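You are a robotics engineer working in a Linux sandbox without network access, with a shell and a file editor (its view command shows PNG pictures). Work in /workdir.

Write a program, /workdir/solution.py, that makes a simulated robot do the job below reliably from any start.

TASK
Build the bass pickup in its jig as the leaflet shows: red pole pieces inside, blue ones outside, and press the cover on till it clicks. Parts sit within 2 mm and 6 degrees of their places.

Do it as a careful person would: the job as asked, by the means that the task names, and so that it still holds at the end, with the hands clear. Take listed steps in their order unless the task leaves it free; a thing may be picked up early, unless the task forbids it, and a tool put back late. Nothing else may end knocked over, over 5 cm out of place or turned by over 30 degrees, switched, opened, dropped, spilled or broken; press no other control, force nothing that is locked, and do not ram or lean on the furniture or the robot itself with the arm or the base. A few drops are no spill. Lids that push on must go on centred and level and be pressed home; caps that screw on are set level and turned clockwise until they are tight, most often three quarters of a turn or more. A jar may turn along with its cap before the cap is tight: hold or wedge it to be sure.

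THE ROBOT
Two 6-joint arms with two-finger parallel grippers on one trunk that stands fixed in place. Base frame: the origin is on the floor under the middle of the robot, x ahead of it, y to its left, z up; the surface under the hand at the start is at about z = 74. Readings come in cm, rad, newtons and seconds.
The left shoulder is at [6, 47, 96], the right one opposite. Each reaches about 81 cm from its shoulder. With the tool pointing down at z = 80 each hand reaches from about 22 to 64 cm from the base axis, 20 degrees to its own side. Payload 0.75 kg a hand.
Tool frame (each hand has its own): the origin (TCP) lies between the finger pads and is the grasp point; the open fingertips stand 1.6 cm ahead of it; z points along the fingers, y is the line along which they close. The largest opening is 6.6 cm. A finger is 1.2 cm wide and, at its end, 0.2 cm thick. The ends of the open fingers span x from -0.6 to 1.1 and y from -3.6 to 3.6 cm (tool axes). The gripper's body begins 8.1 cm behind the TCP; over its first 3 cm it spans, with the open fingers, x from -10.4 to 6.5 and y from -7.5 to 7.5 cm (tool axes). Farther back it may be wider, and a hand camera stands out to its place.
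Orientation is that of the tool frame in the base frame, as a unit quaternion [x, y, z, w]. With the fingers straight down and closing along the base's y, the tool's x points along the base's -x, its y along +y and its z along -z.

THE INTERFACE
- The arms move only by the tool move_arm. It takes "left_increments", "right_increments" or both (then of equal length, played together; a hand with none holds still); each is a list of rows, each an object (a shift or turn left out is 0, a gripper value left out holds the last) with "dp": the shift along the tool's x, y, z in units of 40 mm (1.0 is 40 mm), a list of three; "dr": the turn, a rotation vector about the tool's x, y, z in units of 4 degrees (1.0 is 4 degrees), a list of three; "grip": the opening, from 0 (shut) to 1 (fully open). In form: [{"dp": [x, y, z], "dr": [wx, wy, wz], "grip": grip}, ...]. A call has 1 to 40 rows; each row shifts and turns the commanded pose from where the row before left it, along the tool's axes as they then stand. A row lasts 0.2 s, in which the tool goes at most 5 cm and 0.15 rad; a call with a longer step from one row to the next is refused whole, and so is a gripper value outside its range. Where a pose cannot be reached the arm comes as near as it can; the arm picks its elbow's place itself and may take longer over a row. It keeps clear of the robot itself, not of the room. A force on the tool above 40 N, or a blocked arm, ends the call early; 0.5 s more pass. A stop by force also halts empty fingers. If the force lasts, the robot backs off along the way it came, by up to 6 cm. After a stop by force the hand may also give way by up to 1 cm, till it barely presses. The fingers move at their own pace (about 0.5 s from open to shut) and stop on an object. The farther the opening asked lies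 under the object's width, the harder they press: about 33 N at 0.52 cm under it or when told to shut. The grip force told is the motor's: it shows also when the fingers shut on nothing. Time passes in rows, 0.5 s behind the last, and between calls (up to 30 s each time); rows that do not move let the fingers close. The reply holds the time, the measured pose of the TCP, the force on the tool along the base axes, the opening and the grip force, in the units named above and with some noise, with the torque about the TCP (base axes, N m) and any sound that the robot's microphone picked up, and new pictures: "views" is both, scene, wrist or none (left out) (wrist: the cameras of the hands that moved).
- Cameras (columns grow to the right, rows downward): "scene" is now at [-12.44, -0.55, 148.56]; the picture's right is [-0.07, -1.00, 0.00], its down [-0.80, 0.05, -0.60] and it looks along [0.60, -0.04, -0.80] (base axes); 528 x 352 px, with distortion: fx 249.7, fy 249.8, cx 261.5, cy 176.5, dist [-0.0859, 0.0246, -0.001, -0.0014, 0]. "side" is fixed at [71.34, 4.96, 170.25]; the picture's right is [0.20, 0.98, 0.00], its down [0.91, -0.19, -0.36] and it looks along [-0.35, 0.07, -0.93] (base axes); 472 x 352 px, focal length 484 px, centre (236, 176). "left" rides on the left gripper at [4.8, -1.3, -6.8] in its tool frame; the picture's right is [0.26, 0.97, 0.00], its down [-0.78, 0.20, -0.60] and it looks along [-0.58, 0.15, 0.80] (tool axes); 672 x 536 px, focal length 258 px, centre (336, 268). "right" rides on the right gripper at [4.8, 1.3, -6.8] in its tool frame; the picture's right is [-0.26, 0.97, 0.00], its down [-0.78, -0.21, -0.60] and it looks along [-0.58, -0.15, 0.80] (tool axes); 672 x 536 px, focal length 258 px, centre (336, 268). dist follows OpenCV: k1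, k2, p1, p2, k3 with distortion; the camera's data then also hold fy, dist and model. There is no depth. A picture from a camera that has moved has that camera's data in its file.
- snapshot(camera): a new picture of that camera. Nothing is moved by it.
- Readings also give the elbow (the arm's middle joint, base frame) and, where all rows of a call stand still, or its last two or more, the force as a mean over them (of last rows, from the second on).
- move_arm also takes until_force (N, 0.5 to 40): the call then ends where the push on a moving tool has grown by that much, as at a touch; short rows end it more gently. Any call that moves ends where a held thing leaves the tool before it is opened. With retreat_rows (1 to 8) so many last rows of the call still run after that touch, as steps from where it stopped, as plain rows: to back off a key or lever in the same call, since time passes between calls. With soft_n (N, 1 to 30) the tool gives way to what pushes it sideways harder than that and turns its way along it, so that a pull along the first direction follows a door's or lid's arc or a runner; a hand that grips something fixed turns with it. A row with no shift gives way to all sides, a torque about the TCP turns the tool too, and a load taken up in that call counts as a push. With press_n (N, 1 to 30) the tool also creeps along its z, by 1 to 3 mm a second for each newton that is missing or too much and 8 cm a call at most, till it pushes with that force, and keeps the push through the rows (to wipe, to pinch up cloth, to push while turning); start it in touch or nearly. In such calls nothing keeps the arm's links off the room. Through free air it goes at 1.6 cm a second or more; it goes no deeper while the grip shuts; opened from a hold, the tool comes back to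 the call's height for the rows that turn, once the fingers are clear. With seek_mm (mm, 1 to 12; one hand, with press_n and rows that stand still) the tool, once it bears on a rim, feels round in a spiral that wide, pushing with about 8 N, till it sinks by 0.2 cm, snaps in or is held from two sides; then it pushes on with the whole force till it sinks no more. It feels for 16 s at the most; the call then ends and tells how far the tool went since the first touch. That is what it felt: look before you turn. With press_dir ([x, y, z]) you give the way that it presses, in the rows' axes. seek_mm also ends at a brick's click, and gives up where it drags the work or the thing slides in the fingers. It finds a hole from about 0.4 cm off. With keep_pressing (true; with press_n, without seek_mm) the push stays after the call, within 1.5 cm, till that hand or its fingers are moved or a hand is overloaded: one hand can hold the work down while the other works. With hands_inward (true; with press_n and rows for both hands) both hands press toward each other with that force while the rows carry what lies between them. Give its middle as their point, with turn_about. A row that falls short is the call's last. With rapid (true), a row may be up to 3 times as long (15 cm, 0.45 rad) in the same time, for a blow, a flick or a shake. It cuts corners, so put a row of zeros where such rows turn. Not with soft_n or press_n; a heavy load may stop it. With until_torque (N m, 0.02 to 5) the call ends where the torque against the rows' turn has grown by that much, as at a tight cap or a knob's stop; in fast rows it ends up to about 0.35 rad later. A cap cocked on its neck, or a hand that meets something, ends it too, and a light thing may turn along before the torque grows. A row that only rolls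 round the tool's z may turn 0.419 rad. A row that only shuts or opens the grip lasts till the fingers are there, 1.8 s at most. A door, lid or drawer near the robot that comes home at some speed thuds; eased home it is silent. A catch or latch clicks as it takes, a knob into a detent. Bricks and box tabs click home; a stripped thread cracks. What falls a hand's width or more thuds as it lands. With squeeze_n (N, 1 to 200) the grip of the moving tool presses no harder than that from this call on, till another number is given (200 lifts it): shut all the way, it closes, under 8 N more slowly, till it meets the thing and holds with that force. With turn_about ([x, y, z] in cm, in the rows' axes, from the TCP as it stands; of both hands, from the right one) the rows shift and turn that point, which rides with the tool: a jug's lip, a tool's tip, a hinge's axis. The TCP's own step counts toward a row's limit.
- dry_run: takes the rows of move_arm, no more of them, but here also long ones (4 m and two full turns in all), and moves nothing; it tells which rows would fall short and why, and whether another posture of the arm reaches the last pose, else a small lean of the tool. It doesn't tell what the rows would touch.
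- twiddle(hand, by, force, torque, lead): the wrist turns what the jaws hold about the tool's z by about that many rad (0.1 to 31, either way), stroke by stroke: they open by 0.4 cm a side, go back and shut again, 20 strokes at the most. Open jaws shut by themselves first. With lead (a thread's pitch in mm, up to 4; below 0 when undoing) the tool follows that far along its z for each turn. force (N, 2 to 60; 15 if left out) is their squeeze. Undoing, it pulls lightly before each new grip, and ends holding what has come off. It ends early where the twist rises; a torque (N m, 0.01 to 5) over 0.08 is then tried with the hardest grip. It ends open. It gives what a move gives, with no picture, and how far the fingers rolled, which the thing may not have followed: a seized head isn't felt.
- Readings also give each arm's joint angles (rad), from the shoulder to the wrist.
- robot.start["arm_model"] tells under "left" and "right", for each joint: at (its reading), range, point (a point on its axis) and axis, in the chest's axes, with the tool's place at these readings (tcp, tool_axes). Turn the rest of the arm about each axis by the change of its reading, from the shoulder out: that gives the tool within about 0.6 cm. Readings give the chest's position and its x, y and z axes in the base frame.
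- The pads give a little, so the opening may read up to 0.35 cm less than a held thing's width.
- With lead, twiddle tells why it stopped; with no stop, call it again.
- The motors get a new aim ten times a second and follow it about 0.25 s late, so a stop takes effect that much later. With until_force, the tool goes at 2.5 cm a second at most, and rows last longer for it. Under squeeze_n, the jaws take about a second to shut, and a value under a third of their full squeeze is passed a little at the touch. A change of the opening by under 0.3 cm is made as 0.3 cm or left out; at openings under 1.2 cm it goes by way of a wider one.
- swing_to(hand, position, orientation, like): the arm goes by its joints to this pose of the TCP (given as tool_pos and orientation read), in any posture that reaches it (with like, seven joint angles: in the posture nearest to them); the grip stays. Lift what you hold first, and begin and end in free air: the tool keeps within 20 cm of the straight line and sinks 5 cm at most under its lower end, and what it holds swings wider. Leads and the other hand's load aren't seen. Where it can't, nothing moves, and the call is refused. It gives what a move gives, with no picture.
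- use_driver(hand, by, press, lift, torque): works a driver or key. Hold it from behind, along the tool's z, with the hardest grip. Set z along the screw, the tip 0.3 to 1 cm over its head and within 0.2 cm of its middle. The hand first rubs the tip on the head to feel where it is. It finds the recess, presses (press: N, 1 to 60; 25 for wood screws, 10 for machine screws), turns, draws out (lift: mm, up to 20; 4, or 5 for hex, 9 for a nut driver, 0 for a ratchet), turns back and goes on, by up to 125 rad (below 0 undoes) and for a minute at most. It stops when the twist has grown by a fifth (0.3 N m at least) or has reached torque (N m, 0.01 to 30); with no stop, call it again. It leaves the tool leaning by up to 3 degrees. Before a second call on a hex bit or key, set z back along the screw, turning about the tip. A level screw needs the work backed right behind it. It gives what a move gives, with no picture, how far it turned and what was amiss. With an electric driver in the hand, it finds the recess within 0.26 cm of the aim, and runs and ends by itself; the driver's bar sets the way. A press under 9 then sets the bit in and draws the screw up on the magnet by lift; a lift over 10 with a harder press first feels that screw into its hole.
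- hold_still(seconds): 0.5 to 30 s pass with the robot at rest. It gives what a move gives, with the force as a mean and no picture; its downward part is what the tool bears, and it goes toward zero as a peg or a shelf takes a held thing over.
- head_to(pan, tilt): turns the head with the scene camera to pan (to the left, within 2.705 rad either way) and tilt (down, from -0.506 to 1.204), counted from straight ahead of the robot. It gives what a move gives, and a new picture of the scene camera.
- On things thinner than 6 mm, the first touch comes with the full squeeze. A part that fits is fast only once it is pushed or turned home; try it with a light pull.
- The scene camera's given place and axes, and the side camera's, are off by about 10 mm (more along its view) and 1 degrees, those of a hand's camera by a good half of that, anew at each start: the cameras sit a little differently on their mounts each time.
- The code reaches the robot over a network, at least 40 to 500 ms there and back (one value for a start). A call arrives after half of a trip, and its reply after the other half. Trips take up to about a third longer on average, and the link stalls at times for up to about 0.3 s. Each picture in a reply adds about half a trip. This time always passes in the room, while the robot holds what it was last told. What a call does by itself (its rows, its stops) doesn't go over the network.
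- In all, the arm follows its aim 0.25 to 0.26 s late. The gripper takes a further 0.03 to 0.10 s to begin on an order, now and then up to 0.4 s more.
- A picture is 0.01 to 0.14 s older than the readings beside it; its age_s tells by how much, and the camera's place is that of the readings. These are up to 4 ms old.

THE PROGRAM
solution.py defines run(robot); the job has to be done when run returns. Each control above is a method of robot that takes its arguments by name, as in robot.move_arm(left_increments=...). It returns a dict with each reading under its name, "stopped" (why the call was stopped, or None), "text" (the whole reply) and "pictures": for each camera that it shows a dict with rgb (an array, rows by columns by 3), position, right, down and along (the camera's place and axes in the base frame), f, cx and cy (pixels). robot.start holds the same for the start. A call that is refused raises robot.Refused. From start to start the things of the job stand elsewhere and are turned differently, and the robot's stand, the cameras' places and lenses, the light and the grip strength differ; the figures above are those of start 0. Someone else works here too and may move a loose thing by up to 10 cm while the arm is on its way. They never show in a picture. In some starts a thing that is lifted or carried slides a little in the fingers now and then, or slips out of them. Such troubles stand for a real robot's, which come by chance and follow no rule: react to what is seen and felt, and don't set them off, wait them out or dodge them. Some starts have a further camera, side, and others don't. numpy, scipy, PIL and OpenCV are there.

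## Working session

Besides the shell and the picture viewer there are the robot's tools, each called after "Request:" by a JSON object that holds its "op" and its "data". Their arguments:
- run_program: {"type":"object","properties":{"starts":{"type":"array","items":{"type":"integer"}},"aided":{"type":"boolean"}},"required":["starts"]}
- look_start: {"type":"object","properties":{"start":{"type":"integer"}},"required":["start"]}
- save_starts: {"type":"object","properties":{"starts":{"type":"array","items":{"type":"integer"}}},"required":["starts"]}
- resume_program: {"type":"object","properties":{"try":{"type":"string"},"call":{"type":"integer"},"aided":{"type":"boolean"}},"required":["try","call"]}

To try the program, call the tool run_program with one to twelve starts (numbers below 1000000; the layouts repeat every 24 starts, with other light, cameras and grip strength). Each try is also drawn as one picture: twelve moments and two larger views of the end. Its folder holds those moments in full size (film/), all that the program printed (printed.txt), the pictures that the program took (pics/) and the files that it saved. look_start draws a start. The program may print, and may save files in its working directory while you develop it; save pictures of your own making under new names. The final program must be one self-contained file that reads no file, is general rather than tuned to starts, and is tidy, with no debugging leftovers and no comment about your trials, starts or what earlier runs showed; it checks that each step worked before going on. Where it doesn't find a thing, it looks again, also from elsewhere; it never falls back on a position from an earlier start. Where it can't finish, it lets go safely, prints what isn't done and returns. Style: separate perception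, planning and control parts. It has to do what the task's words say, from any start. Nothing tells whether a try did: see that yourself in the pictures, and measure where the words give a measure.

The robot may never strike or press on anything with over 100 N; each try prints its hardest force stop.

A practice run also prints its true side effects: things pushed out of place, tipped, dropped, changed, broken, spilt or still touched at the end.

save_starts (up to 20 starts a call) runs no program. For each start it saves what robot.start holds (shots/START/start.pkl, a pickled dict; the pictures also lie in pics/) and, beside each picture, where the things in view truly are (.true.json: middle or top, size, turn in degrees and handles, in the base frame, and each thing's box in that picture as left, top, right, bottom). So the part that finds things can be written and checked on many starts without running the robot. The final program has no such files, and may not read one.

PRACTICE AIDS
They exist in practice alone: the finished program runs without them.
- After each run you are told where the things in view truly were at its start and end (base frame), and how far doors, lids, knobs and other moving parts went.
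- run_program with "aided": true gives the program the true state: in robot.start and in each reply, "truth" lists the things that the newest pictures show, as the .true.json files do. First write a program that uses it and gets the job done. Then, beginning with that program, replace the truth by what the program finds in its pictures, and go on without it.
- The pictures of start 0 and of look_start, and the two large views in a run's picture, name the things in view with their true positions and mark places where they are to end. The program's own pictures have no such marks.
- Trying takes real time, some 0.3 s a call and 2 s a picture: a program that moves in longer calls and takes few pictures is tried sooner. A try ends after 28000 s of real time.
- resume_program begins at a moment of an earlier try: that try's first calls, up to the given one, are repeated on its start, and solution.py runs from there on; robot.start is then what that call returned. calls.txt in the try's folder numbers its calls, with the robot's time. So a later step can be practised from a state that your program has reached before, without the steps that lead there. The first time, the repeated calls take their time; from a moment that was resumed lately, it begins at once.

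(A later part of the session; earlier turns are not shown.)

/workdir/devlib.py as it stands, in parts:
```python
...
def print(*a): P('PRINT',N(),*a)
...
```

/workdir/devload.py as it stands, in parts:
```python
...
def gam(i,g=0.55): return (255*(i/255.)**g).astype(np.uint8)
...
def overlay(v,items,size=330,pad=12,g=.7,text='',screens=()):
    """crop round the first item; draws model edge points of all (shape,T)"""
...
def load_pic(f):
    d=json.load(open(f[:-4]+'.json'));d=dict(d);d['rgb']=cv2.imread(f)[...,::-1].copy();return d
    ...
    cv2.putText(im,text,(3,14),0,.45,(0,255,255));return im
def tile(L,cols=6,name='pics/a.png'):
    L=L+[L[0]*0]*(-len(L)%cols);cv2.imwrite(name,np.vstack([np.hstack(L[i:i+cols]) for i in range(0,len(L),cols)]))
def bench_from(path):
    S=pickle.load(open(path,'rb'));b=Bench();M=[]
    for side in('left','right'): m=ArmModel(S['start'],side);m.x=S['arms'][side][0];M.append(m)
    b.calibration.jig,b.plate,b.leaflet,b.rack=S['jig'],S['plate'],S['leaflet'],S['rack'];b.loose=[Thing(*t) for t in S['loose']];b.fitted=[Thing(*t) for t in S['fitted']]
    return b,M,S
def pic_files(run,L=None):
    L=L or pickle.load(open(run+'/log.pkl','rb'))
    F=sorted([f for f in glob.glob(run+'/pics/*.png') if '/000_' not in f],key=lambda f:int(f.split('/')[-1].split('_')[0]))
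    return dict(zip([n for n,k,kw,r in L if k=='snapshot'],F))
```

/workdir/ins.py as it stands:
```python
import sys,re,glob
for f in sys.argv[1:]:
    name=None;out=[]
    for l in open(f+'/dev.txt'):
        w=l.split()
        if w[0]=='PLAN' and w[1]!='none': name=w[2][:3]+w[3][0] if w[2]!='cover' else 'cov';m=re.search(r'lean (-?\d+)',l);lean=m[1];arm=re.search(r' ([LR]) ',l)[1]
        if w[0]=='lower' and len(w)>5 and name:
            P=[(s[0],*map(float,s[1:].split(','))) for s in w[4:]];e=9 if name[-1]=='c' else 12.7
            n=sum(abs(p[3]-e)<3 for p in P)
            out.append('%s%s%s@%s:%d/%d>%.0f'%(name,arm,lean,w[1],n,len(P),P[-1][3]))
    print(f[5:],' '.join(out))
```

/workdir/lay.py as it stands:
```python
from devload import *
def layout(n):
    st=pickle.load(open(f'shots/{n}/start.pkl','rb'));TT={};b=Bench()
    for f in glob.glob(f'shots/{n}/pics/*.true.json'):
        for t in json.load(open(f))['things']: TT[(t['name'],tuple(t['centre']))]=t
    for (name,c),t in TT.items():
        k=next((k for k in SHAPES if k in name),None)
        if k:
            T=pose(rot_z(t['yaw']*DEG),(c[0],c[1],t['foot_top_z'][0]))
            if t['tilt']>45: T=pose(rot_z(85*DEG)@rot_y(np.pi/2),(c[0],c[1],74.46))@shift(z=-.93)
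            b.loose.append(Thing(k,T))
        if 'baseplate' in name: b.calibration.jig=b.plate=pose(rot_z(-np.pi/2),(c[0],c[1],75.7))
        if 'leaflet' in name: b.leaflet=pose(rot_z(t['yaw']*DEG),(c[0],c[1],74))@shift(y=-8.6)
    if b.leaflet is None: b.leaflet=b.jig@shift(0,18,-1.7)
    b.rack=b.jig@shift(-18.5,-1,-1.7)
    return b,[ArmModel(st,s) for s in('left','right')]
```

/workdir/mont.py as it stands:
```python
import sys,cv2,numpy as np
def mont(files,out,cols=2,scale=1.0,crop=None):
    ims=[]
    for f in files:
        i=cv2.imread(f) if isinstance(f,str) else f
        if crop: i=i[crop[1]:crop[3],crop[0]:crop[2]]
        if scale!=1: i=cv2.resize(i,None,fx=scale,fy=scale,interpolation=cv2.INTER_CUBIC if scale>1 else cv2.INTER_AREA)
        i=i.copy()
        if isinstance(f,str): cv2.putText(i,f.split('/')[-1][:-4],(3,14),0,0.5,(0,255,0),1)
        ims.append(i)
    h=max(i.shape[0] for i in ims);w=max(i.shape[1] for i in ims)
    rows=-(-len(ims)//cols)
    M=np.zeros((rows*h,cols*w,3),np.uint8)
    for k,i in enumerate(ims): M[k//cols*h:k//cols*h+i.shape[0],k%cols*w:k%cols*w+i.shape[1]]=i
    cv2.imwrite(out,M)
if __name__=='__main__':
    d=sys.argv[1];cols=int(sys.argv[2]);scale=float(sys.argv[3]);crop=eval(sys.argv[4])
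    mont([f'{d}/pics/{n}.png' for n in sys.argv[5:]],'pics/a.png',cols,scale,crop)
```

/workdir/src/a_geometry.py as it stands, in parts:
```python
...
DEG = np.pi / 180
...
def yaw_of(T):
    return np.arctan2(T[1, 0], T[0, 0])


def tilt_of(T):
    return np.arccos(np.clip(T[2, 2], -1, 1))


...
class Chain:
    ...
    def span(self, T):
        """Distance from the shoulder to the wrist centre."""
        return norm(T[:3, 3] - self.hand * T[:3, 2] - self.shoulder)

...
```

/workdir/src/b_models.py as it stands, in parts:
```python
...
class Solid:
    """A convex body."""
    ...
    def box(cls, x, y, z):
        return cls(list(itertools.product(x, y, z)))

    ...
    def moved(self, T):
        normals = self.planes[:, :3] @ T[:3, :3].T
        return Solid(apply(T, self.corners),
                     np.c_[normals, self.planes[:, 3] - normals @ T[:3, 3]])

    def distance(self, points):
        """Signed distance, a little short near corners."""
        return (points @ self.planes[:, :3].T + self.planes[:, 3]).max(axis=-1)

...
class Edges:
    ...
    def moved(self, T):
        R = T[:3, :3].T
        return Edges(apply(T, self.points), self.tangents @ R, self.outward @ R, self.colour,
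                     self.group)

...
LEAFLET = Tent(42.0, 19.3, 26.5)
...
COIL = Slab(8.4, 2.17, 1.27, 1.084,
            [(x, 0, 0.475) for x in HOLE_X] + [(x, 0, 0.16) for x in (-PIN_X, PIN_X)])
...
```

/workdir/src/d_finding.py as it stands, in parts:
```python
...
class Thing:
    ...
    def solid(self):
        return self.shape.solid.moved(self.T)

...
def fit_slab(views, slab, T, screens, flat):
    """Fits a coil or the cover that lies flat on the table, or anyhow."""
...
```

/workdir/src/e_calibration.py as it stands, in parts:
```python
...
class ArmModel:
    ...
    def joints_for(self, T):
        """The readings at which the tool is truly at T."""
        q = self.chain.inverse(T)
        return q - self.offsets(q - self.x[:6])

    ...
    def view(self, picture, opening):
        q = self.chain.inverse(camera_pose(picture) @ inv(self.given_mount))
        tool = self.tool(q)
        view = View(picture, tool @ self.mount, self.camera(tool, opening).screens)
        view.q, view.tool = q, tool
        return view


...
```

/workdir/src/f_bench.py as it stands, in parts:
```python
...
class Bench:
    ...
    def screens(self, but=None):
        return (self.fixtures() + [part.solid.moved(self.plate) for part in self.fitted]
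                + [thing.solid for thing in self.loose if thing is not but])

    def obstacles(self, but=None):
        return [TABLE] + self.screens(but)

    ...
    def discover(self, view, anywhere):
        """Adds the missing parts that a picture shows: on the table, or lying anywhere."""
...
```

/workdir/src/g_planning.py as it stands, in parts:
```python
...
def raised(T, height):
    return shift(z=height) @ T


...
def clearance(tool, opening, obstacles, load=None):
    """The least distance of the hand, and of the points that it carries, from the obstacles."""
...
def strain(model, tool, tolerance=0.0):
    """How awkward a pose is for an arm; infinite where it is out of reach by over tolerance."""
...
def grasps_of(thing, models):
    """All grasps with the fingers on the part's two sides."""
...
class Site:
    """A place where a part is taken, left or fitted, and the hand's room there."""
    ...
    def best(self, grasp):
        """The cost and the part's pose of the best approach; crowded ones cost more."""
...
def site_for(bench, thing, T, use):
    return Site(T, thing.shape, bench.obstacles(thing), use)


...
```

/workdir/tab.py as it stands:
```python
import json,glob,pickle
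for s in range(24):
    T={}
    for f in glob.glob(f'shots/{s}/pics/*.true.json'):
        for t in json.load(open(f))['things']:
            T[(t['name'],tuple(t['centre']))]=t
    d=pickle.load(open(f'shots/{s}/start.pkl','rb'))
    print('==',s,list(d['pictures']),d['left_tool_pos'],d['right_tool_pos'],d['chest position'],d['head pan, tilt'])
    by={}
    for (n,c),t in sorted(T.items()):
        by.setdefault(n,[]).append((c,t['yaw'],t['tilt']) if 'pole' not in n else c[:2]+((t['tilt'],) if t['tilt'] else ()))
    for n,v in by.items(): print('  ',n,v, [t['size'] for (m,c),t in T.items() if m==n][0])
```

```bash
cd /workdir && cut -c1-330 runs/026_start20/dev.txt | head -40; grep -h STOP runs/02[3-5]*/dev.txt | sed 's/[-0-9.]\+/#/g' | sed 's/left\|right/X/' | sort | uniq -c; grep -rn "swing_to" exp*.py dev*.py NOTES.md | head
```

```text
{'stopped': None, 'text': "left hand would fall short: row 29, 30, 31, 32, 33, 34, 35 (row 29: the arm would meet the robot's body; short by 1.0 cm and 0.0 rad; no clear posture reaches the last pose from here)", 'left hand would fall short': "row 29, 30, 31, 32, 33, 34, 35 (row 29: the arm would meet the robot's body; short by 
0 0 10 74.7 left hand would fall short: row 29, 30, 31, 32, 33, 34, 35 (row 29: the arm would meet the robot's body; short by 1.0 cm and 0.0 rad; no clear posture reaches the last pose from here)
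0 0 10 79 left hand would fall short: row 30, 31, 32, 33, 34, 35 (row 30: the arm would meet the robot's body; short by 0.7 cm and 0.0 rad; no clear posture reaches the last pose from here)
0 0 10 85 every row is in reach
180 -45 10 74.7 left hand would fall short: row 2, 3, 4, 5, 6, 7, 8, 9, 10, 11, 12, 13, 14, 15, 16, 17, 18, 19, 20, 21, 22, 23, 24, 25, 26, 27, 28, 29, 30, 31, 32, 33, 34, 35 (row 2: joint 6 at its end (1 is at the shoulder); short by 10.1 cm and 1.047 rad; no clear posture reaches the last pose from here)
180 -45 10 79 left hand would fall short: row 2, 3, 4, 5, 6, 7, 8, 9, 10, 11, 12, 13, 14, 15, 16, 17, 18, 19, 20, 21, 22, 23, 24, 25, 26, 27, 28, 29, 30, 31, 32, 33, 34, 35 (row 2: joint 6 at its end (1 is at the shoulder); short by 7.4 cm and 1.03 rad; no clear posture reaches the last pose from here)
180 -45 10 85 left hand would fall short: row 2, 3, 4, 5, 6, 7, 8, 9, 10, 11, 12, 13, 14, 15, 16, 17, 18, 19, 20, 21, 22, 23, 24, 25, 26, 27, 28, 29, 30, 31, 32, 33, 34, 35 (row 2: joint 6 at its end (1 is at the shoulder); short by 3.9 cm and 1.03 rad; another posture of the arm reaches the last pose)
180 -30 10 74.7 left hand would fall short: row 2, 3, 4, 5, 6, 7, 8, 9, 10, 11, 12, 13, 14, 15, 16, 17, 18, 19, 20, 21, 22, 23, 24, 25, 26, 27, 28, 29, 30, 31, 32, 33, 34, 35 (row 2: joint 6 at its end (1 is at the shoulder); short by 9.4 cm and 0.96 rad; no clear posture reaches the last pose from here)
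180 -30 10 79 left hand would fall short: row 2, 3, 4, 5, 6, 7, 8, 9, 10, 11, 12, 13, 14, 15, 16, 17, 18, 19, 20, 21, 22, 23, 24, 25, 26, 27, 28, 29, 30, 31, 32, 33, 34, 35 (row 2: joint 6 at its end (1 is at the shoulder); short by 6.9 cm and 0.96 rad; no clear posture reaches the last pose from here)
180 -30 10 85 left hand would fall short: row 2, 3, 4, 5, 6, 7, 8, 9, 10, 11, 12, 13, 14, 15, 16, 17, 18, 19, 20, 21, 22, 23, 24, 25, 26, 27, 28, 29, 30, 31, 32, 33, 34, 35 (row 2: joint 6 at its end (1 is at the shoulder); short by 3.7 cm and 0.942 rad; another posture of the arm reaches the last pose)
180 -15 10 74.7 left hand would fall short: row 2, 3, 4, 5, 6, 7, 8, 9, 10, 11, 12, 13, 14, 15, 16, 17, 18, 19, 20, 21, 22, 23, 24, 25, 26, 27, 28, 29, 30, 31, 32, 33, 34, 35 (row 2: joint 6 at its end (1 is at the shoulder); short by 8.9 cm and 0.89 rad; no clear posture reaches the last pose from here)
180 -15 10 79 left hand would fall short: row 2, 3, 4, 5, 6, 7, 8, 9, 10, 11, 12, 13, 14, 15, 16, 17, 18, 19, 20, 21, 22, 23, 24, 25, 26, 27, 28, 29, 30, 31, 32, 33, 34, 35 (row 2: joint 6 at its end (1 is at the shoulder); short by 6.6 cm and 0.89 rad; no clear posture reaches the last pose from here)
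180 -15 10 85 left hand would fall short: row 2, 3, 4, 5, 6, 7, 8, 9, 10, 11, 12, 13, 14, 15, 16, 17, 18, 19, 20, 21, 22, 23, 24, 25, 26, 27, 28, 29, 30, 31, 32, 33, 34, 35 (row 2: joint 6 at its end (1 is at the shoulder); short by 3.4 cm and 0.873 rad; another posture of the arm reaches the last pose)
0 45 10 74.7 left hand would fall short: row 20, 21, 22, 23, 24, 25, 26, 27, 28, 29, 30, 31, 32, 33, 34, 35 (row 20: the arm would meet the robot's body; short by 0.8 cm and 0.0 rad; no clear posture reaches the last pose from here)
0 45 10 79 left hand would fall short: row 20, 21, 22, 23, 24, 25, 26, 27, 28, 29, 30, 31, 32, 33, 34, 35 (row 20: the arm would meet the robot's body; short by 1.0 cm and 0.0 rad; no clear posture reaches the last pose from here)
0 45 10 85 every row is in reach
0 30 10 74.7 left hand would fall short: row 21, 22, 23, 24, 25, 26, 27, 28, 29, 30, 31, 32, 33, 34, 35 (row 21: the arm would meet the robot's body; short by 0.9 cm and 0.0 rad; no clear posture reaches the last pose from here)
0 30 10 79 left hand would fall short: row 26, 27, 28, 29, 30, 31, 32, 33, 34, 35 (row 26: the arm would meet the robot's body; short by 0.5 cm and 0.0 rad; no clear posture reaches the last pose from here)
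0 30 10 85 every row is in reach
90 -45 10 74.7 left hand would fall short: row 24, 25, 26, 27, 28, 29, 30, 31, 32, 33, 34, 35 (row 24: the arm would meet the robot's body; short by 1.0 cm and 0.0 rad; no clear posture reaches the last pose from here)
90 -45 10 79 left hand would fall short: row 25, 26, 27, 28, 29, 30, 31, 32, 33, 34, 35 (row 25: the arm would meet the robot's body; short by 0.5 cm and 0.0 rad; no clear posture reaches the last pose from here)
90 -45 10 85 every row is in reach
135 -45 10 74.7 left hand would fall short: row 2, 3, 4, 5, 6, 7, 8, 9, 10, 11, 12, 13, 14, 15, 16, 17, 18, 19, 20, 21, 22, 23, 24, 25, 26, 27, 28, 29, 30, 31, 32, 33, 34, 35 (row 2: the arm can't take that pose from this posture; short by 2.9 cm and 0.244 rad; no clear posture reaches the last pose from here)
135 -45 10 79 left hand would fall short: row 2, 3, 4, 7, 8, 9, 10, 11, 12, 13, 14, 15, 16, 17, 18, 19, 20, 21, 22, 23, 24, 25, 26, 27, 28, 29, 30, 31, 32, 33, 34, 35 (row 2: the arm can't take that pose from this posture; short by 1.1 cm and 0.122 rad; no clear posture reaches the last pose from here)
135 -45 10 85 left hand would fall short: row 4, 5, 7, 8, 9, 10, 11, 12, 13, 14, 15, 16, 17, 18, 19, 20, 21, 22, 23, 24, 25, 26, 27, 28, 29, 30, 31, 32, 33, 34, 35 (row 4: the arm can't take that pose from this posture; short by 0.7 cm and 0.0 rad; another posture of the arm reaches the last pose)
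90 0 10 74.7 left hand would fall short: row 25, 26, 27, 28, 29, 30, 31, 32, 33, 34, 35 (row 25: the arm would meet the robot's body; short by 0.5 cm and 0.0 rad; no clear posture reaches the last pose from here)
90 0 10 79 left hand would fall short: row 26, 27, 28, 29, 30, 31, 32, 33, 34, 35 (row 26: the arm would meet the robot's body; short by 0.6 cm and 0.0 rad; no clear posture reaches the last pose from here)
90 0 10 85 every row is in reach
180 0 10 74.7 left hand would fall short: row 2, 3, 4, 5, 6, 7, 8, 9, 10, 11, 12, 13, 14, 15, 16, 17, 18, 19, 20, 21, 22, 23, 24, 25, 26, 27, 28, 29, 30, 31, 32, 33, 34, 35 (row 2: joint 6 at its end (1 is at the shoulder); short by 8.6 cm and 0.855 rad; no clear posture reaches the last pose from here)
180 0 10 79 left hand would fall short: row 2, 3, 4, 5, 6, 7, 8, 9, 10, 11, 12, 13, 14, 15, 16, 17, 18, 19, 20, 21, 22, 23, 24, 25, 26, 27, 28, 29, 30, 31, 32, 33, 34, 35 (row 2: joint 6 at its end (1 is at the shoulder); short by 6.4 cm and 0.855 rad; no clear posture reaches the last pose from here)
180 0 10 85 left hand would fall short: row 2, 3, 4, 5, 6, 7, 8, 9, 10, 11, 12, 13, 14, 15, 16, 17, 18, 19, 20, 21, 22, 23, 24, 25, 26, 27, 28, 29, 30, 31, 32, 33, 34, 35 (row 2: joint 6 at its end (1 is at the shoulder); short by 3.4 cm and 0.855 rad; another posture of the arm reaches the last pose)
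      1   STOP # stopped in row # (X hand): the arm was blocked (upper arm on something outside); the commanded pose is now the measured one
     35   STOP # stopped in row # (X hand): the force on the tool passed its limit at # N (the readings are from after the stop); the commanded pose is now the measured one
      2   STOP # stopped in row # (X hand): the held thing left the tool; the commanded pose is now the measured one
```

```bash
cd /workdir && grep -n -B4 -A3 "held thing left" runs/02[3-5]*/dev.txt | cut -c1-220; grep -h "  held" runs/025_start{17,7,10,0,2}/dev.txt | awk '{gsub(/[\[\]|]/," "); if ($3=="None" || $3^2+$4^2+$5^2>9 || $7^2>25) print}' | head -30; python3 ins.py runs/025_start{17,7,10,0,2} | cut -c1-200 | head -60
```

```text
runs/025_start17/dev.txt-144-search 1 calls 1012 1021 missing [] covo(52.1,-0.3) leaflet [70.60  3.13] rack [51.43 18.06]
runs/025_start17/dev.txt-145-PLAN 1021 cover [52.10 -0.26] seat R  lean -36 off 0.0 cost 1.9 span 57.1 57.3 (0.1s)
runs/025_start17/dev.txt-146-  located 1024 [-2.4 2.3 -3.5|0.4 2.3 0.3] 
runs/025_start17/dev.txt-147-  lower 1026 0.05 14 p-0.9,-0.1,0.0
runs/025_start17/dev.txt:148:  STOP 1041 stopped in row 8 (right hand): the held thing left the tool; the commanded pose is now the measured one
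runs/025_start17/dev.txt-149-PRINT 1041 Trying again: the cover slipped out of the fingers.
runs/025_start17/dev.txt-150-checkpoint 1041 t=1718 14:14:15
runs/025_start17/dev.txt-151-search 1 calls 1041 1046 missing [] covo(51.3,-0.6) leaflet [70.60  3.13] rack [51.43 18.06]
--
runs/025_start7/dev.txt-143-  held 909 [0.1 0.1 -0.1|0.7 0.0 0.0]
runs/025_start7/dev.txt-144-  lower 910 -0.10 32 p1.2,-0.0,2.3
runs/025_start7/dev.txt-145-PLAN 943 cover [38.06 -0.10] seat L  lean -9 off 0.0 cost 0.2 span 53.7 57.1 (0.1s)
runs/025_start7/dev.txt-146-  lower 947 0.05 17 p0.1,0.2,-0.1
runs/025_start7/dev.txt:147:  STOP 965 stopped in row 6 (left hand): the held thing left the tool; the commanded pose is now the measured one
runs/025_start7/dev.txt-148-PRINT 965 Trying again: the cover slipped out of the fingers.
runs/025_start7/dev.txt-149-checkpoint 965 t=1397 14:08:59
runs/025_start7/dev.txt-150-search 1 calls 965 967 missing [] redp(39.6,-1.0) redp(37.2,-0.9) redp(39.7,1.0) redp(37.3,1.0) blup(39.6,-3.0) blup(37.2,-3.0) blup(39.6,3.0) covo(38.7,-0.0) leaflet [70.62 10.84] rack [50.85
  held 743  -7.0 -0.0 2.5 0.9 21.6 0.7 
  held 115  8.1 0.1 -2.4 0.1 4.2 -1.1 
  held 321 None
  held 323 None
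  held 326 None
  held 679 None
  held 681  -8.3 -0.3 2.9 -0.5 28.8 0.1 
  held 489  -7.5 0.6 1.8 0.5 19.4 0.1 
  held 515  -0.8 1.3 -8.1 0.6 2.7 0.1 
025_start17 blacR-36@78:5/16>1 crecL-33@114:5/15>7 redpL-30@148:7/16>4 redpR-30@205:9/18>4 redpL-24@250:1/8>4 redpR-33@288:19/32>9 redpR-33@324:4/12>4 blupL-24@356:19/23>15 blupL-24@383:21/29>15 blupL
025_start7 blacL-12@73:11/23>0 crecL-6@150:10/13>5 redpL-9@184:3/8>4 redpL-15@217:4/8>4 redpL-21@249:20/22>14 redpL-21@275:7/14>4 redpL-9@358:9/21>4 blupL-12@403:6/13>4 blupL-15@449:21/22>13 blupL-15@
025_start10 blacL-36@77:5/18>1 crecL-30@168:13/14>7 redpL-27@207:5/17>4 redpR-30@247:2/13>4 redpL-21@282:4/9>3 redpR-24@317:1/9>4 blupL-24@348:6/15>4 blupR-24@383:10/17>7 blupL-18@426:8/35>5 blupL-39@
025_start0 blacL-12@154:2/9>1 crecL-6@220:2/4>7 redpL-9@247:2/12>4 redpL-15@277:9/16>3 redpL-6@314:7/17>4 redpL-18@354:5/16>4 blupL-6@394:17/30>4 blupL-15@444:2/9>5 blupL-6@475:1/7>4 blupL-18@515:7/19
025_start2 blacL-12@119:3/12>0 crecL-6@190:5/11>6 redpL-6@224:7/15>3 redpL-12@265:3/15>4 redpL-6@303:9/21>4 redpL-15@356:6/16>2 blupL-6@396:4/13>2 blupL-30@428:3/12>6 blupL-6@460:2/8>3 blupL-42@490:20
```

```bash
cd /workdir && cut -c1-330 runs/025_start20/dev.txt | grep -v "TEXT\|lower" | head -40; cut -c1-300 runs/025_start15/dev.txt | head -12; cat an.py
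```

```text
cal left 9 [ 0.00 -0.35  0.34 -1.45  1.68  0.03] [55.91 -0.49 75.70] -90.5 [1 4 1 2 1 2 2 1 3]
cal right 9 [ 1.25 -0.13  0.35 -1.87 -1.46 -3.61] [56.91  0.53 75.70] -89.1 [1 2 1 1 1 1 3 2 2]
search 11 calls 46 62 missing [] redp(45.2,0.7) redp(42.9,5.8) blup(49.2,3.4) blup(47.3,25.7) blup(34.3,5.2) crec(55.6,-14.8) blac(37.9,-0.1) covo(52.7,-25.9) redp(48.5,-8.6) blup(51.4,-9.5) redp(66.7,27.4) leaflet [73.29 -8.61] rack [55.63 18.79]
checkpoint 62 t=219 13:29:33
PLAN 62 black coil [37.88 -0.06] seat L  lean -45 off 2.8 cost 8.1 span 51.8 58.3 (0.4s)
  grip 101 0.0
PRINT 102 Trying again: the fingers did not close on the black coil.
checkpoint 102 t=266 13:30:21
  STOP 103 stopped in row 8 (left hand): the force on the tool passed its limit at 40 N (the readings are from after the stop); the commanded pose is now the measured one
PRINT 103 Trying again: the left arm was stopped: stopped in row 8 (left hand): the force on the tool passed its limit at 40 N (the readings are from after the stop); the commanded pose is now the measured one.
checkpoint 103 t=268 13:30:23
search 1 calls 103 105 missing [] redp(45.2,0.7) redp(43.0,5.9) blup(49.2,3.5) blup(47.3,25.7) blup(34.4,5.3) crec(55.6,-14.8) covo(52.7,-25.9) redp(48.7,-8.7) blup(51.7,-9.6) redp(66.7,27.4) blac(37.9,-0.1) leaflet [73.29 -8.61] rack [55.63 18.79]
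PLAN 105 black coil [37.95 -0.08] [38.00 -6.00] R  lean -6 off 0.0 cost 1.3 span 54.7 53.7 (1.4s)
  held 125 [2.0 -0.5 -7.6|0.2 -0.7 -0.4]
checkpoint 141 t=332 13:31:52
PLAN 141 black coil [38.13 -5.92] seat L  lean -45 off 2.8 cost 8.1 span 55.0 58.3 (0.1s)
  grip 180 0.0
PRINT 181 Trying again: the fingers did not close on the black coil.
checkpoint 181 t=376 13:32:43
  STOP 184 stopped in row 2 (left hand): the force on the tool passed its limit at 49 N (the readings are from after the stop); the commanded pose is now the measured one
PRINT 184 Trying again: the left arm was stopped: stopped in row 2 (left hand): the force on the tool passed its limit at 49 N (the readings are from after the stop); the commanded pose is now the measured one.
checkpoint 184 t=383 13:32:56
search 1 calls 184 186 missing [] redp(45.2,0.7) redp(42.9,5.9) blup(49.2,3.5) blup(47.3,25.7) blup(34.4,5.3) crec(55.8,-14.9) covo(52.7,-25.9) redp(48.7,-8.7) blup(51.7,-9.6) redp(66.7,27.4) blac(38.3,-5.9) leaflet [73.29 -8.61] rack [55.63 18.79]
PLAN 186 black coil [38.29 -5.93] [38.00 -6.00] R  lean -6 off 0.0 cost 0.1 span 53.7 53.7 (0.4s)
  located 189 [-1.3 0.7 1.4|-0.3 0.2 -0.1] redp(45.2,0.7) redp(42.9,5.9) blup(49.2,3.5) blup(47.3,25.7) crec(55.8,-14.9) covo(52.7,-25.9) redp(48.6,-8.6) blup(51.6,-9.5) redp(66.7,27.4) blac(38.2,-5.9)
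  held 203 [-0.0 -0.4 -0.6|0.3 -0.8 0.2]
checkpoint 220 t=433 13:34:09
search 1 calls 220 242 missing [] redp(45.2,0.6) redp(42.9,5.9) blup(49.1,3.5) blup(47.2,25.4) crec(55.8,-14.9) covo(52.8,-25.9) redp(48.6,-8.6) blup(51.6,-9.5) redp(66.6,27.2) blac(38.0,-6.1) blup(25.6,22.0,L) leaflet [73.29 -8.61] rack [55.63 18.79]
PLAN 242 black coil [38.05 -6.12] seat L  lean -45 off 2.8 cost 8.1 span 55.0 58.3 (0.1s)
  grip 280 0.0
PRINT 281 Trying again: the fingers did not close on the black coil.
checkpoint 281 t=536 13:36:04
search 1 calls 281 293 missing [] redp(45.2,0.7) redp(42.9,5.9) blup(49.2,3.5) blup(47.2,25.5) crec(55.8,-14.9) covo(52.8,-25.9) redp(48.7,-8.6) blup(51.6,-9.6) redp(66.6,27.2) blup(25.6,22.0,L) blac(22.8,31.1) leaflet [73.29 -8.61] rack [55.63 18.79]
PLAN 293 black coil [22.82 31.13] seat L  lean -45 off 2.8 cost 8.1 span 36.9 58.3 (0.2s)
  located 295 [-18.2 -0.7 0.3|0.3 -0.2 0.6] 
  located 298 [-19.3 0.0 0.0|-0.0 0.0 -0.1] 
  grip 332 0.0
PRINT 333 Trying again: the fingers did not close on the black coil.
checkpoint 333 t=650 13:38:21
search 1 calls 333 335 missing [] redp(45.2,0.7) redp(42.9,5.9) blup(49.2,3.5) blup(47.2,25.5) crec(55.8,-14.9) covo(52.8,-25.9) redp(48.7,-8.6) blup(51.6,-9.6) redp(66.6,27.2) blup(25.6,22.0,L) blac(53.8,-19.0) leaflet [73.29 -8.61] rack [55.63 18.79]
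cal left 10 [ 0.00 -0.31  0.08 -3.67 -1.47 -1.69] [56.66  3.59 75.70] -91.2 [5 1 1 4 2 4 3 2 3]
cal right 9 [-0.41  0.28 -0.07 -2.11  2.13 -1.87] [57.02  4.05 75.70] -90.8 [1 1 1 4 2 3 1 4 2]
search 11 calls 44 63 missing [] redp(41.7,2.6) redp(33.1,17.8) blup(53.0,-10.5) blup(40.7,13.8) crec(45.4,-9.3) covo(61.3,-31.4) redp(42.2,34.0) blup(64.3,31.5) redp(64.1,24.6) blac(67.0,17.7) blup(64.3,2.1) leaflet [72.61 17.12] rack [56.27 22.47]
checkpoint 63 t=189 13:29:29
PLAN 63 black coil [67.02 17.71] [32.00  0.00] L skew 20 lean -39 off 1.0 cost 6.8 span 57.9 48.5 (0.3s)
  lower 67 0.05 9 p-0.6,-0.3,-0.4
  held 80 [-1.1 -0.9 -1.1|0.0 0.2 0.5]
  lower 81 -0.10 32 n5.3,-0.9,62.1
checkpoint 114 t=252 13:31:00
PLAN 114 black coil [32.18 -0.50] seat L  lean -45 off 2.0 cost 6.6 span 48.2 58.4 (0.0s)
  located 116 [0.0 -0.0 0.0|-0.0 0.0 -0.0] redp(41.7,2.6) redp(33.1,17.8) blup(53.0,-10.5) blup(40.7,13.8) crec(45.4,-9.3) covo(61.3,-31.4) redp(42.2,34.0) blup(64.1,31.5) redp(64.1,24.6) blup(64.3,2.0)
PRINT 116 Trying again: the black coil is not where it was.
from lay import *
for n in map(int,sys.argv[1:]):
    b,M=layout(n);o=[]
    for name,seat in STEPS:
        if name in b.missing() and not any(t.name==name for t in b.loose): b.loose.append(Thing(name,shift(30,30,74)))
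        for k in range(5):
            t=time.time();c=(not b.fitted and plan_clearing(b,M)) or plan_step(b,M,name,seat)
            if c is None: o.append('\n   NONE %s %s'%(name,[t.T[:2,3] for t in b.loose if t.name==name]));b.loose.remove([t for t in b.loose if t.name==name][0]);break
            ch=c.grasp.model.chain;sp=ch.span(c.source@c.grasp.taking),ch.span(c.target@c.grasp.tool)
            if max(sp)>58.5 or c.thing.name!=name or tilt_of(c.target)>.01 or c.cost>6 or c.grasp.skew or time.time()-t>4: o.append('\n   %s %s %s %s lean %.0f skew %.0f off %.1f cost %.1f span %.1f %.1f %.0fs'%(c.thing.name+' tilt %.0f q1 %.2f %.2f'%(tilt_of(c.target)/DEG,c.grasp.model.joints_for(c.source@c.grasp.taking)[1],c.grasp.model.joints_for(c.target@c.grasp.tool)[1]),c.source[:2,3],c.to_seat,'LR'[M.index(c.grasp.model)],np.arcsin(c.grasp.tool[0,2])/DEG,c.grasp.skew/DEG,tip_of(c.grasp.tool)[0],c.cost,*sp,time.time()-t))
            if c.to_seat: b.loose.remove(c.thing);break
            c.thing.T=c.target;c.thing.moves+=1
        b.fitted.append(Thing(name,seat))
    print(n,b.jig[:2,3],''.join(o),flush=True)
```

```bash
cd /workdir && sed -n 60,120p devload.py; cat lay.py; python3 - <<'E'
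from devload import *
F=pic_files('runs/025_start20')
ks=[k for k in F if 281<k<=299 or 333<k<=335];print(ks)
I=[cv2.putText(gam(cv2.resize(cv2.imread(F[k]),None,fx=.6,fy=.6),.7),str(k),(5,20),0,.7,(0,255,255)) for k in ks[-8:]]
I+= [I[0]*0]*(-len(I)%4)
cv2.imwrite('pics/a.png',np.vstack([np.hstack(I[i:i+4]) for i in range(0,len(I),4)]))
E
```

```text
    for side in('left','right'): M[side],S=model_from(state,side)
    for f in sorted(glob.glob(run+'/pics/*_left.png')+glob.glob(run+'/pics/*_right.png')):
        side=f[:-4].split('_')[-1]
        if '/000_' in f: continue
        v=M[side].view(load_pic(f),6.6);v.name=f.split('/')[-1][:-4];v.side=side;V.append(v)
    return V,S,M
def crop(v,p,r=3.0,size=240,g=.7,text=''):
    c=v.project(np.array(p,float));h=r*v.f/max((np.array(p)-v.eye)@v.T[:3,2],1);s=size/2/h
    im=gam(cv2.warpAffine(bgr(v),np.array([[s,0,size/2-s*c[0]],[0,s,size/2-s*c[1]]]),(size,size),flags=cv2.INTER_CUBIC),g)
    cv2.putText(im,text,(3,14),0,.45,(0,255,255));return im
def tile(L,cols=6,name='pics/a.png'):
    L=L+[L[0]*0]*(-len(L)%cols);cv2.imwrite(name,np.vstack([np.hstack(L[i:i+cols]) for i in range(0,len(L),cols)]))
def bench_from(path):
    S=pickle.load(open(path,'rb'));b=Bench();M=[]
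    for side in('left','right'): m=ArmModel(S['start'],side);m.x=S['arms'][side][0];M.append(m)
    b.calibration.jig,b.plate,b.leaflet,b.rack=S['jig'],S['plate'],S['leaflet'],S['rack'];b.loose=[Thing(*t) for t in S['loose']];b.fitted=[Thing(*t) for t in S['fitted']]
    return b,M,S
def pic_files(run,L=None):
    L=L or pickle.load(open(run+'/log.pkl','rb'))
    F=sorted([f for f in glob.glob(run+'/pics/*.png') if '/000_' not in f],key=lambda f:int(f.split('/')[-1].split('_')[0]))
    return dict(zip([n for n,k,kw,r in L if k=='snapshot'],F))
from devload import *
def layout(n):
    st=pickle.load(open(f'shots/{n}/start.pkl','rb'));TT={};b=Bench()
    for f in glob.glob(f'shots/{n}/pics/*.true.json'):
        for t in json.load(open(f))['things']: TT[(t['name'],tuple(t['centre']))]=t
    for (name,c),t in TT.items():
        k=next((k for k in SHAPES if k in name),None)
        if k:
            T=pose(rot_z(t['yaw']*DEG),(c[0],c[1],t['foot_top_z'][0]))
            if t['tilt']>45: T=pose(rot_z(85*DEG)@rot_y(np.pi/2),(c[0],c[1],74.46))@shift(z=-.93)
            b.loose.append(Thing(k,T))
        if 'baseplate' in name: b.calibration.jig=b.plate=pose(rot_z(-np.pi/2),(c[0],c[1],75.7))
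        if 'leaflet' in name: b.leaflet=pose(rot_z(t['yaw']*DEG),(c[0],c[1],74))@shift(y=-8.6)
    if b.leaflet is None: b.leaflet=b.jig@shift(0,18,-1.7)
    b.rack=b.jig@shift(-18.5,-1,-1.7)
    return b,[ArmModel(st,s) for s in('left','right')]
[284, 287, 290, 293, 295, 298, 335]
```

View /workdir/pics/a.png

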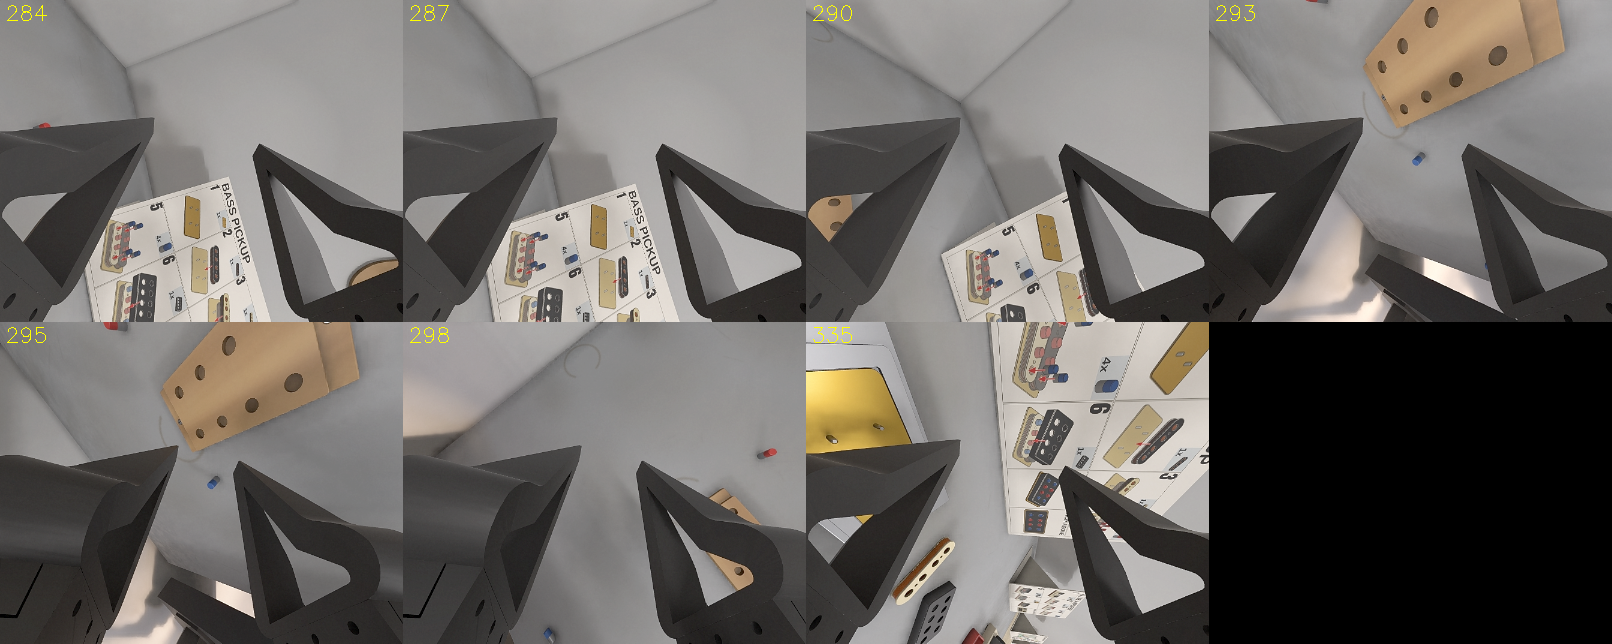

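```bash
cd /workdir && python3 - <<'E'
from devload import *
run='runs/025_start20';F=pic_files(run);b,M,S=bench_from(run+'/state_281.pkl')
L={n:r for n,k,kw,r in pickle.load(open(run+'/log.pkl','rb'))}
I=[]
b.loose=[t for t in b.loose if t.name!='black coil']
v=M[0].view(load_pic(F[293]),6.6);print(v.eye)
b.discover(v,True);t=b.loose[-1];print(t.name,t.T[:3,3],tilt_of(t.T)/DEG,t.is_flat)
I.append(overlay(v,[(t.shape,t.T)],pad=60))
fit=fit_slab([v],COIL,t.T,b.screens(t),t.is_flat);print(fit.matched,fit.shown)
for k in (295,298):
    v=M[0].view(load_pic(F[k]),L[k-1]['left_gripper_width'])
    fit=fit_slab([v],COIL,t.T,b.screens(t),t.is_flat);print(fit.matched,fit.shown);I.append(overlay(v,[(t.shape,fit.T)],pad=60))
tile(I,3)
b,M,S=bench_from('runs/025_start15/state_63.pkl')
th=[t for t in b.loose if t.is_pole and abs(t.T[0,3]-64.3)<1 and abs(t.T[1,3]-2)<1][0]
filled = Solid.box((-4.3, 4.3), (-2.3, 2.3), (0, 2.1)).moved(b.jig)
G=list(grasps_of(th,M));later=Site(th.T,th.shape,b.obstacles(th)+[filled],'take');now=site_for(b,th,th.T,'take')
print(sorted(later.best(g)[0] for g in G)[:4],sorted(now.best(g)[0] for g in G)[:4])
E
```

```text
[ 53.54  12.51  88.65]
black coil [ 22.82  31.13  77.58] 17.82264155081486 False
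[ 159.98   95.99    7.30] [ 160.00   96.00   38.00]
[ 95.00  58.00   2.24] [ 95.00  58.00  20.00]
[ 0.00  0.00  0.00] [ 0.00  0.00  0.00]
[inf, inf, inf, inf] [inf, inf, inf, inf]
```

View /workdir/pics/a.png

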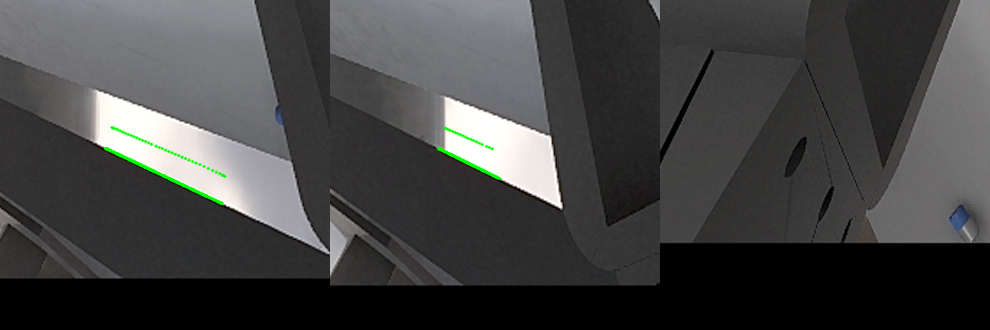

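```bash
cd /workdir && python3 - <<'E'
from devload import *
b,M,S=bench_from('runs/025_start15/state_63.pkl')
th=[t for t in b.loose if t.is_pole and abs(t.T[0,3]-64.3)<1 and abs(t.T[1,3]-2)<1][0]
print(th.T[:3,3],b.leaflet[:3,3],yaw_of(b.leaflet)/DEG,LEAFLET.solid.moved(b.leaflet).distance(th.middle))
G=list(grasps_of(th,M));now=site_for(b,th,th.T,'take');o=[]
for g in G:
    for k,T in enumerate(now.poses):
        tool=T@g.tool;sp=g.model.chain.span(tool)
        if sp<61:
            rs=[min(clearance(raised(tool,h),2.5,[ob]) for h in(0,.7,1.5,2.5,5)) for ob in now.obstacles]
            o.append((sp,'LR'[M.index(g.model)],np.arcsin(g.tool[0,2])/DEG,k,g.model.joints_for(tool)[[1,4]],min(rs),int(np.argmin(rs)),strain(g.model,tool)))
for x in sorted(o,key=lambda x:x[0])[:30]: print('%.1f %s %.0f %d %s room %.2f ob %d strain %.1f'%x)
E
python3 tab.py 2>/dev/null | head -5; grep -h -o '"name": "blue[^}]*' shots/15/pics/000_scene.true.json | cut -c1-200
```

```text
[ 64.29   2.07  73.98] [ 72.61  17.12  74.00] -96.83531776718063 6.5557571519845865
57.8 L -48 9 [ 1.19  0.37] room -0.18 ob 4 strain inf
57.8 L -48 10 [ 1.19  0.37] room -0.13 ob 4 strain inf
58.2 L 48 21 [ 1.20  0.40] room 0.41 ob 4 strain inf
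58.2 L 48 22 [ 1.20  0.40] room 0.47 ob 5 strain inf
58.5 L -45 9 [ 1.21  0.47] room 0.04 ob 5 strain inf
58.5 L -45 10 [ 1.21  0.47] room 0.11 ob 5 strain inf
58.9 L 45 21 [ 1.23  0.51] room 0.46 ob 4 strain inf
58.9 L 45 22 [ 1.23  0.51] room 0.53 ob 5 strain inf
59.2 L -48 8 [ 1.27  0.61] room -0.67 ob 2 strain inf
59.2 L -42 9 [ 1.25  0.58] room 0.14 ob 5 strain inf
59.2 L -42 10 [ 1.25  0.58] room 0.17 ob 5 strain inf
59.2 L -48 11 [ 1.27  0.62] room 0.05 ob 5 strain inf
59.5 L 48 20 [ 1.29  0.64] room 0.41 ob 4 strain inf
59.6 L 48 23 [ 1.29  0.64] room 0.61 ob 5 strain inf
59.7 L 42 21 [ 1.28  0.63] room 0.52 ob 4 strain inf
59.7 L 42 22 [ 1.28  0.63] room 0.60 ob 4 strain inf
59.8 L -45 8 [ 1.31  0.69] room -0.11 ob 2 strain inf
59.8 L -45 11 [ 1.31  0.70] room 0.19 ob 5 strain inf
60.0 L -39 9 [ 1.31  0.72] room 0.25 ob 5 strain inf
60.0 L -39 10 [ 1.31  0.72] room 0.25 ob 5 strain inf
60.2 L 45 20 [ 1.34  0.74] room 0.46 ob 4 strain inf
60.2 L 45 23 [ 1.35  0.75] room 0.68 ob 5 strain inf
60.3 R -48 15 [ 1.39  0.51] room -0.02 ob 5 strain inf
60.4 L -42 8 [ 1.38  0.82] room 0.17 ob 5 strain inf
60.4 L -42 11 [ 1.39  0.83] room 0.27 ob 5 strain inf
60.5 L 39 21 [ 1.38  0.81] room 0.58 ob 4 strain inf
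60.5 L 39 22 [ 1.38  0.81] room 0.62 ob 4 strain inf
60.6 R -48 14 [ 1.46  0.60] room -0.02 ob 5 strain inf
60.7 R 48 3 [ 1.47  0.61] room 0.41 ob 4 strain inf
60.8 L -36 9 [ 1.43  0.92] room 0.34 ob 5 strain inf
== 0 ['scene', 'right', 'left', 'side'] [33.48, 11.15, 97.94] [25.95, -12.7, 108.82] [-0.0, -0.0, 95.99] [-0.068, 0.932]
   black coil [((44.7, -20.4, 74.6), -53.0, 0)] [8.4, 2.2, 1.3]
   cream coil [((40.3, -12.1, 74.6), 0.0, 0)] [8.4, 2.2, 1.3]
   pickup baseplate [((52.0, 10.0, 76.0), -90.0, 0)] [9.6, 5.4, 1.2]
   pickup cover [((54.5, -17.5, 74.9), -110.0, 0)] [8.9, 4.9, 1.8]
```

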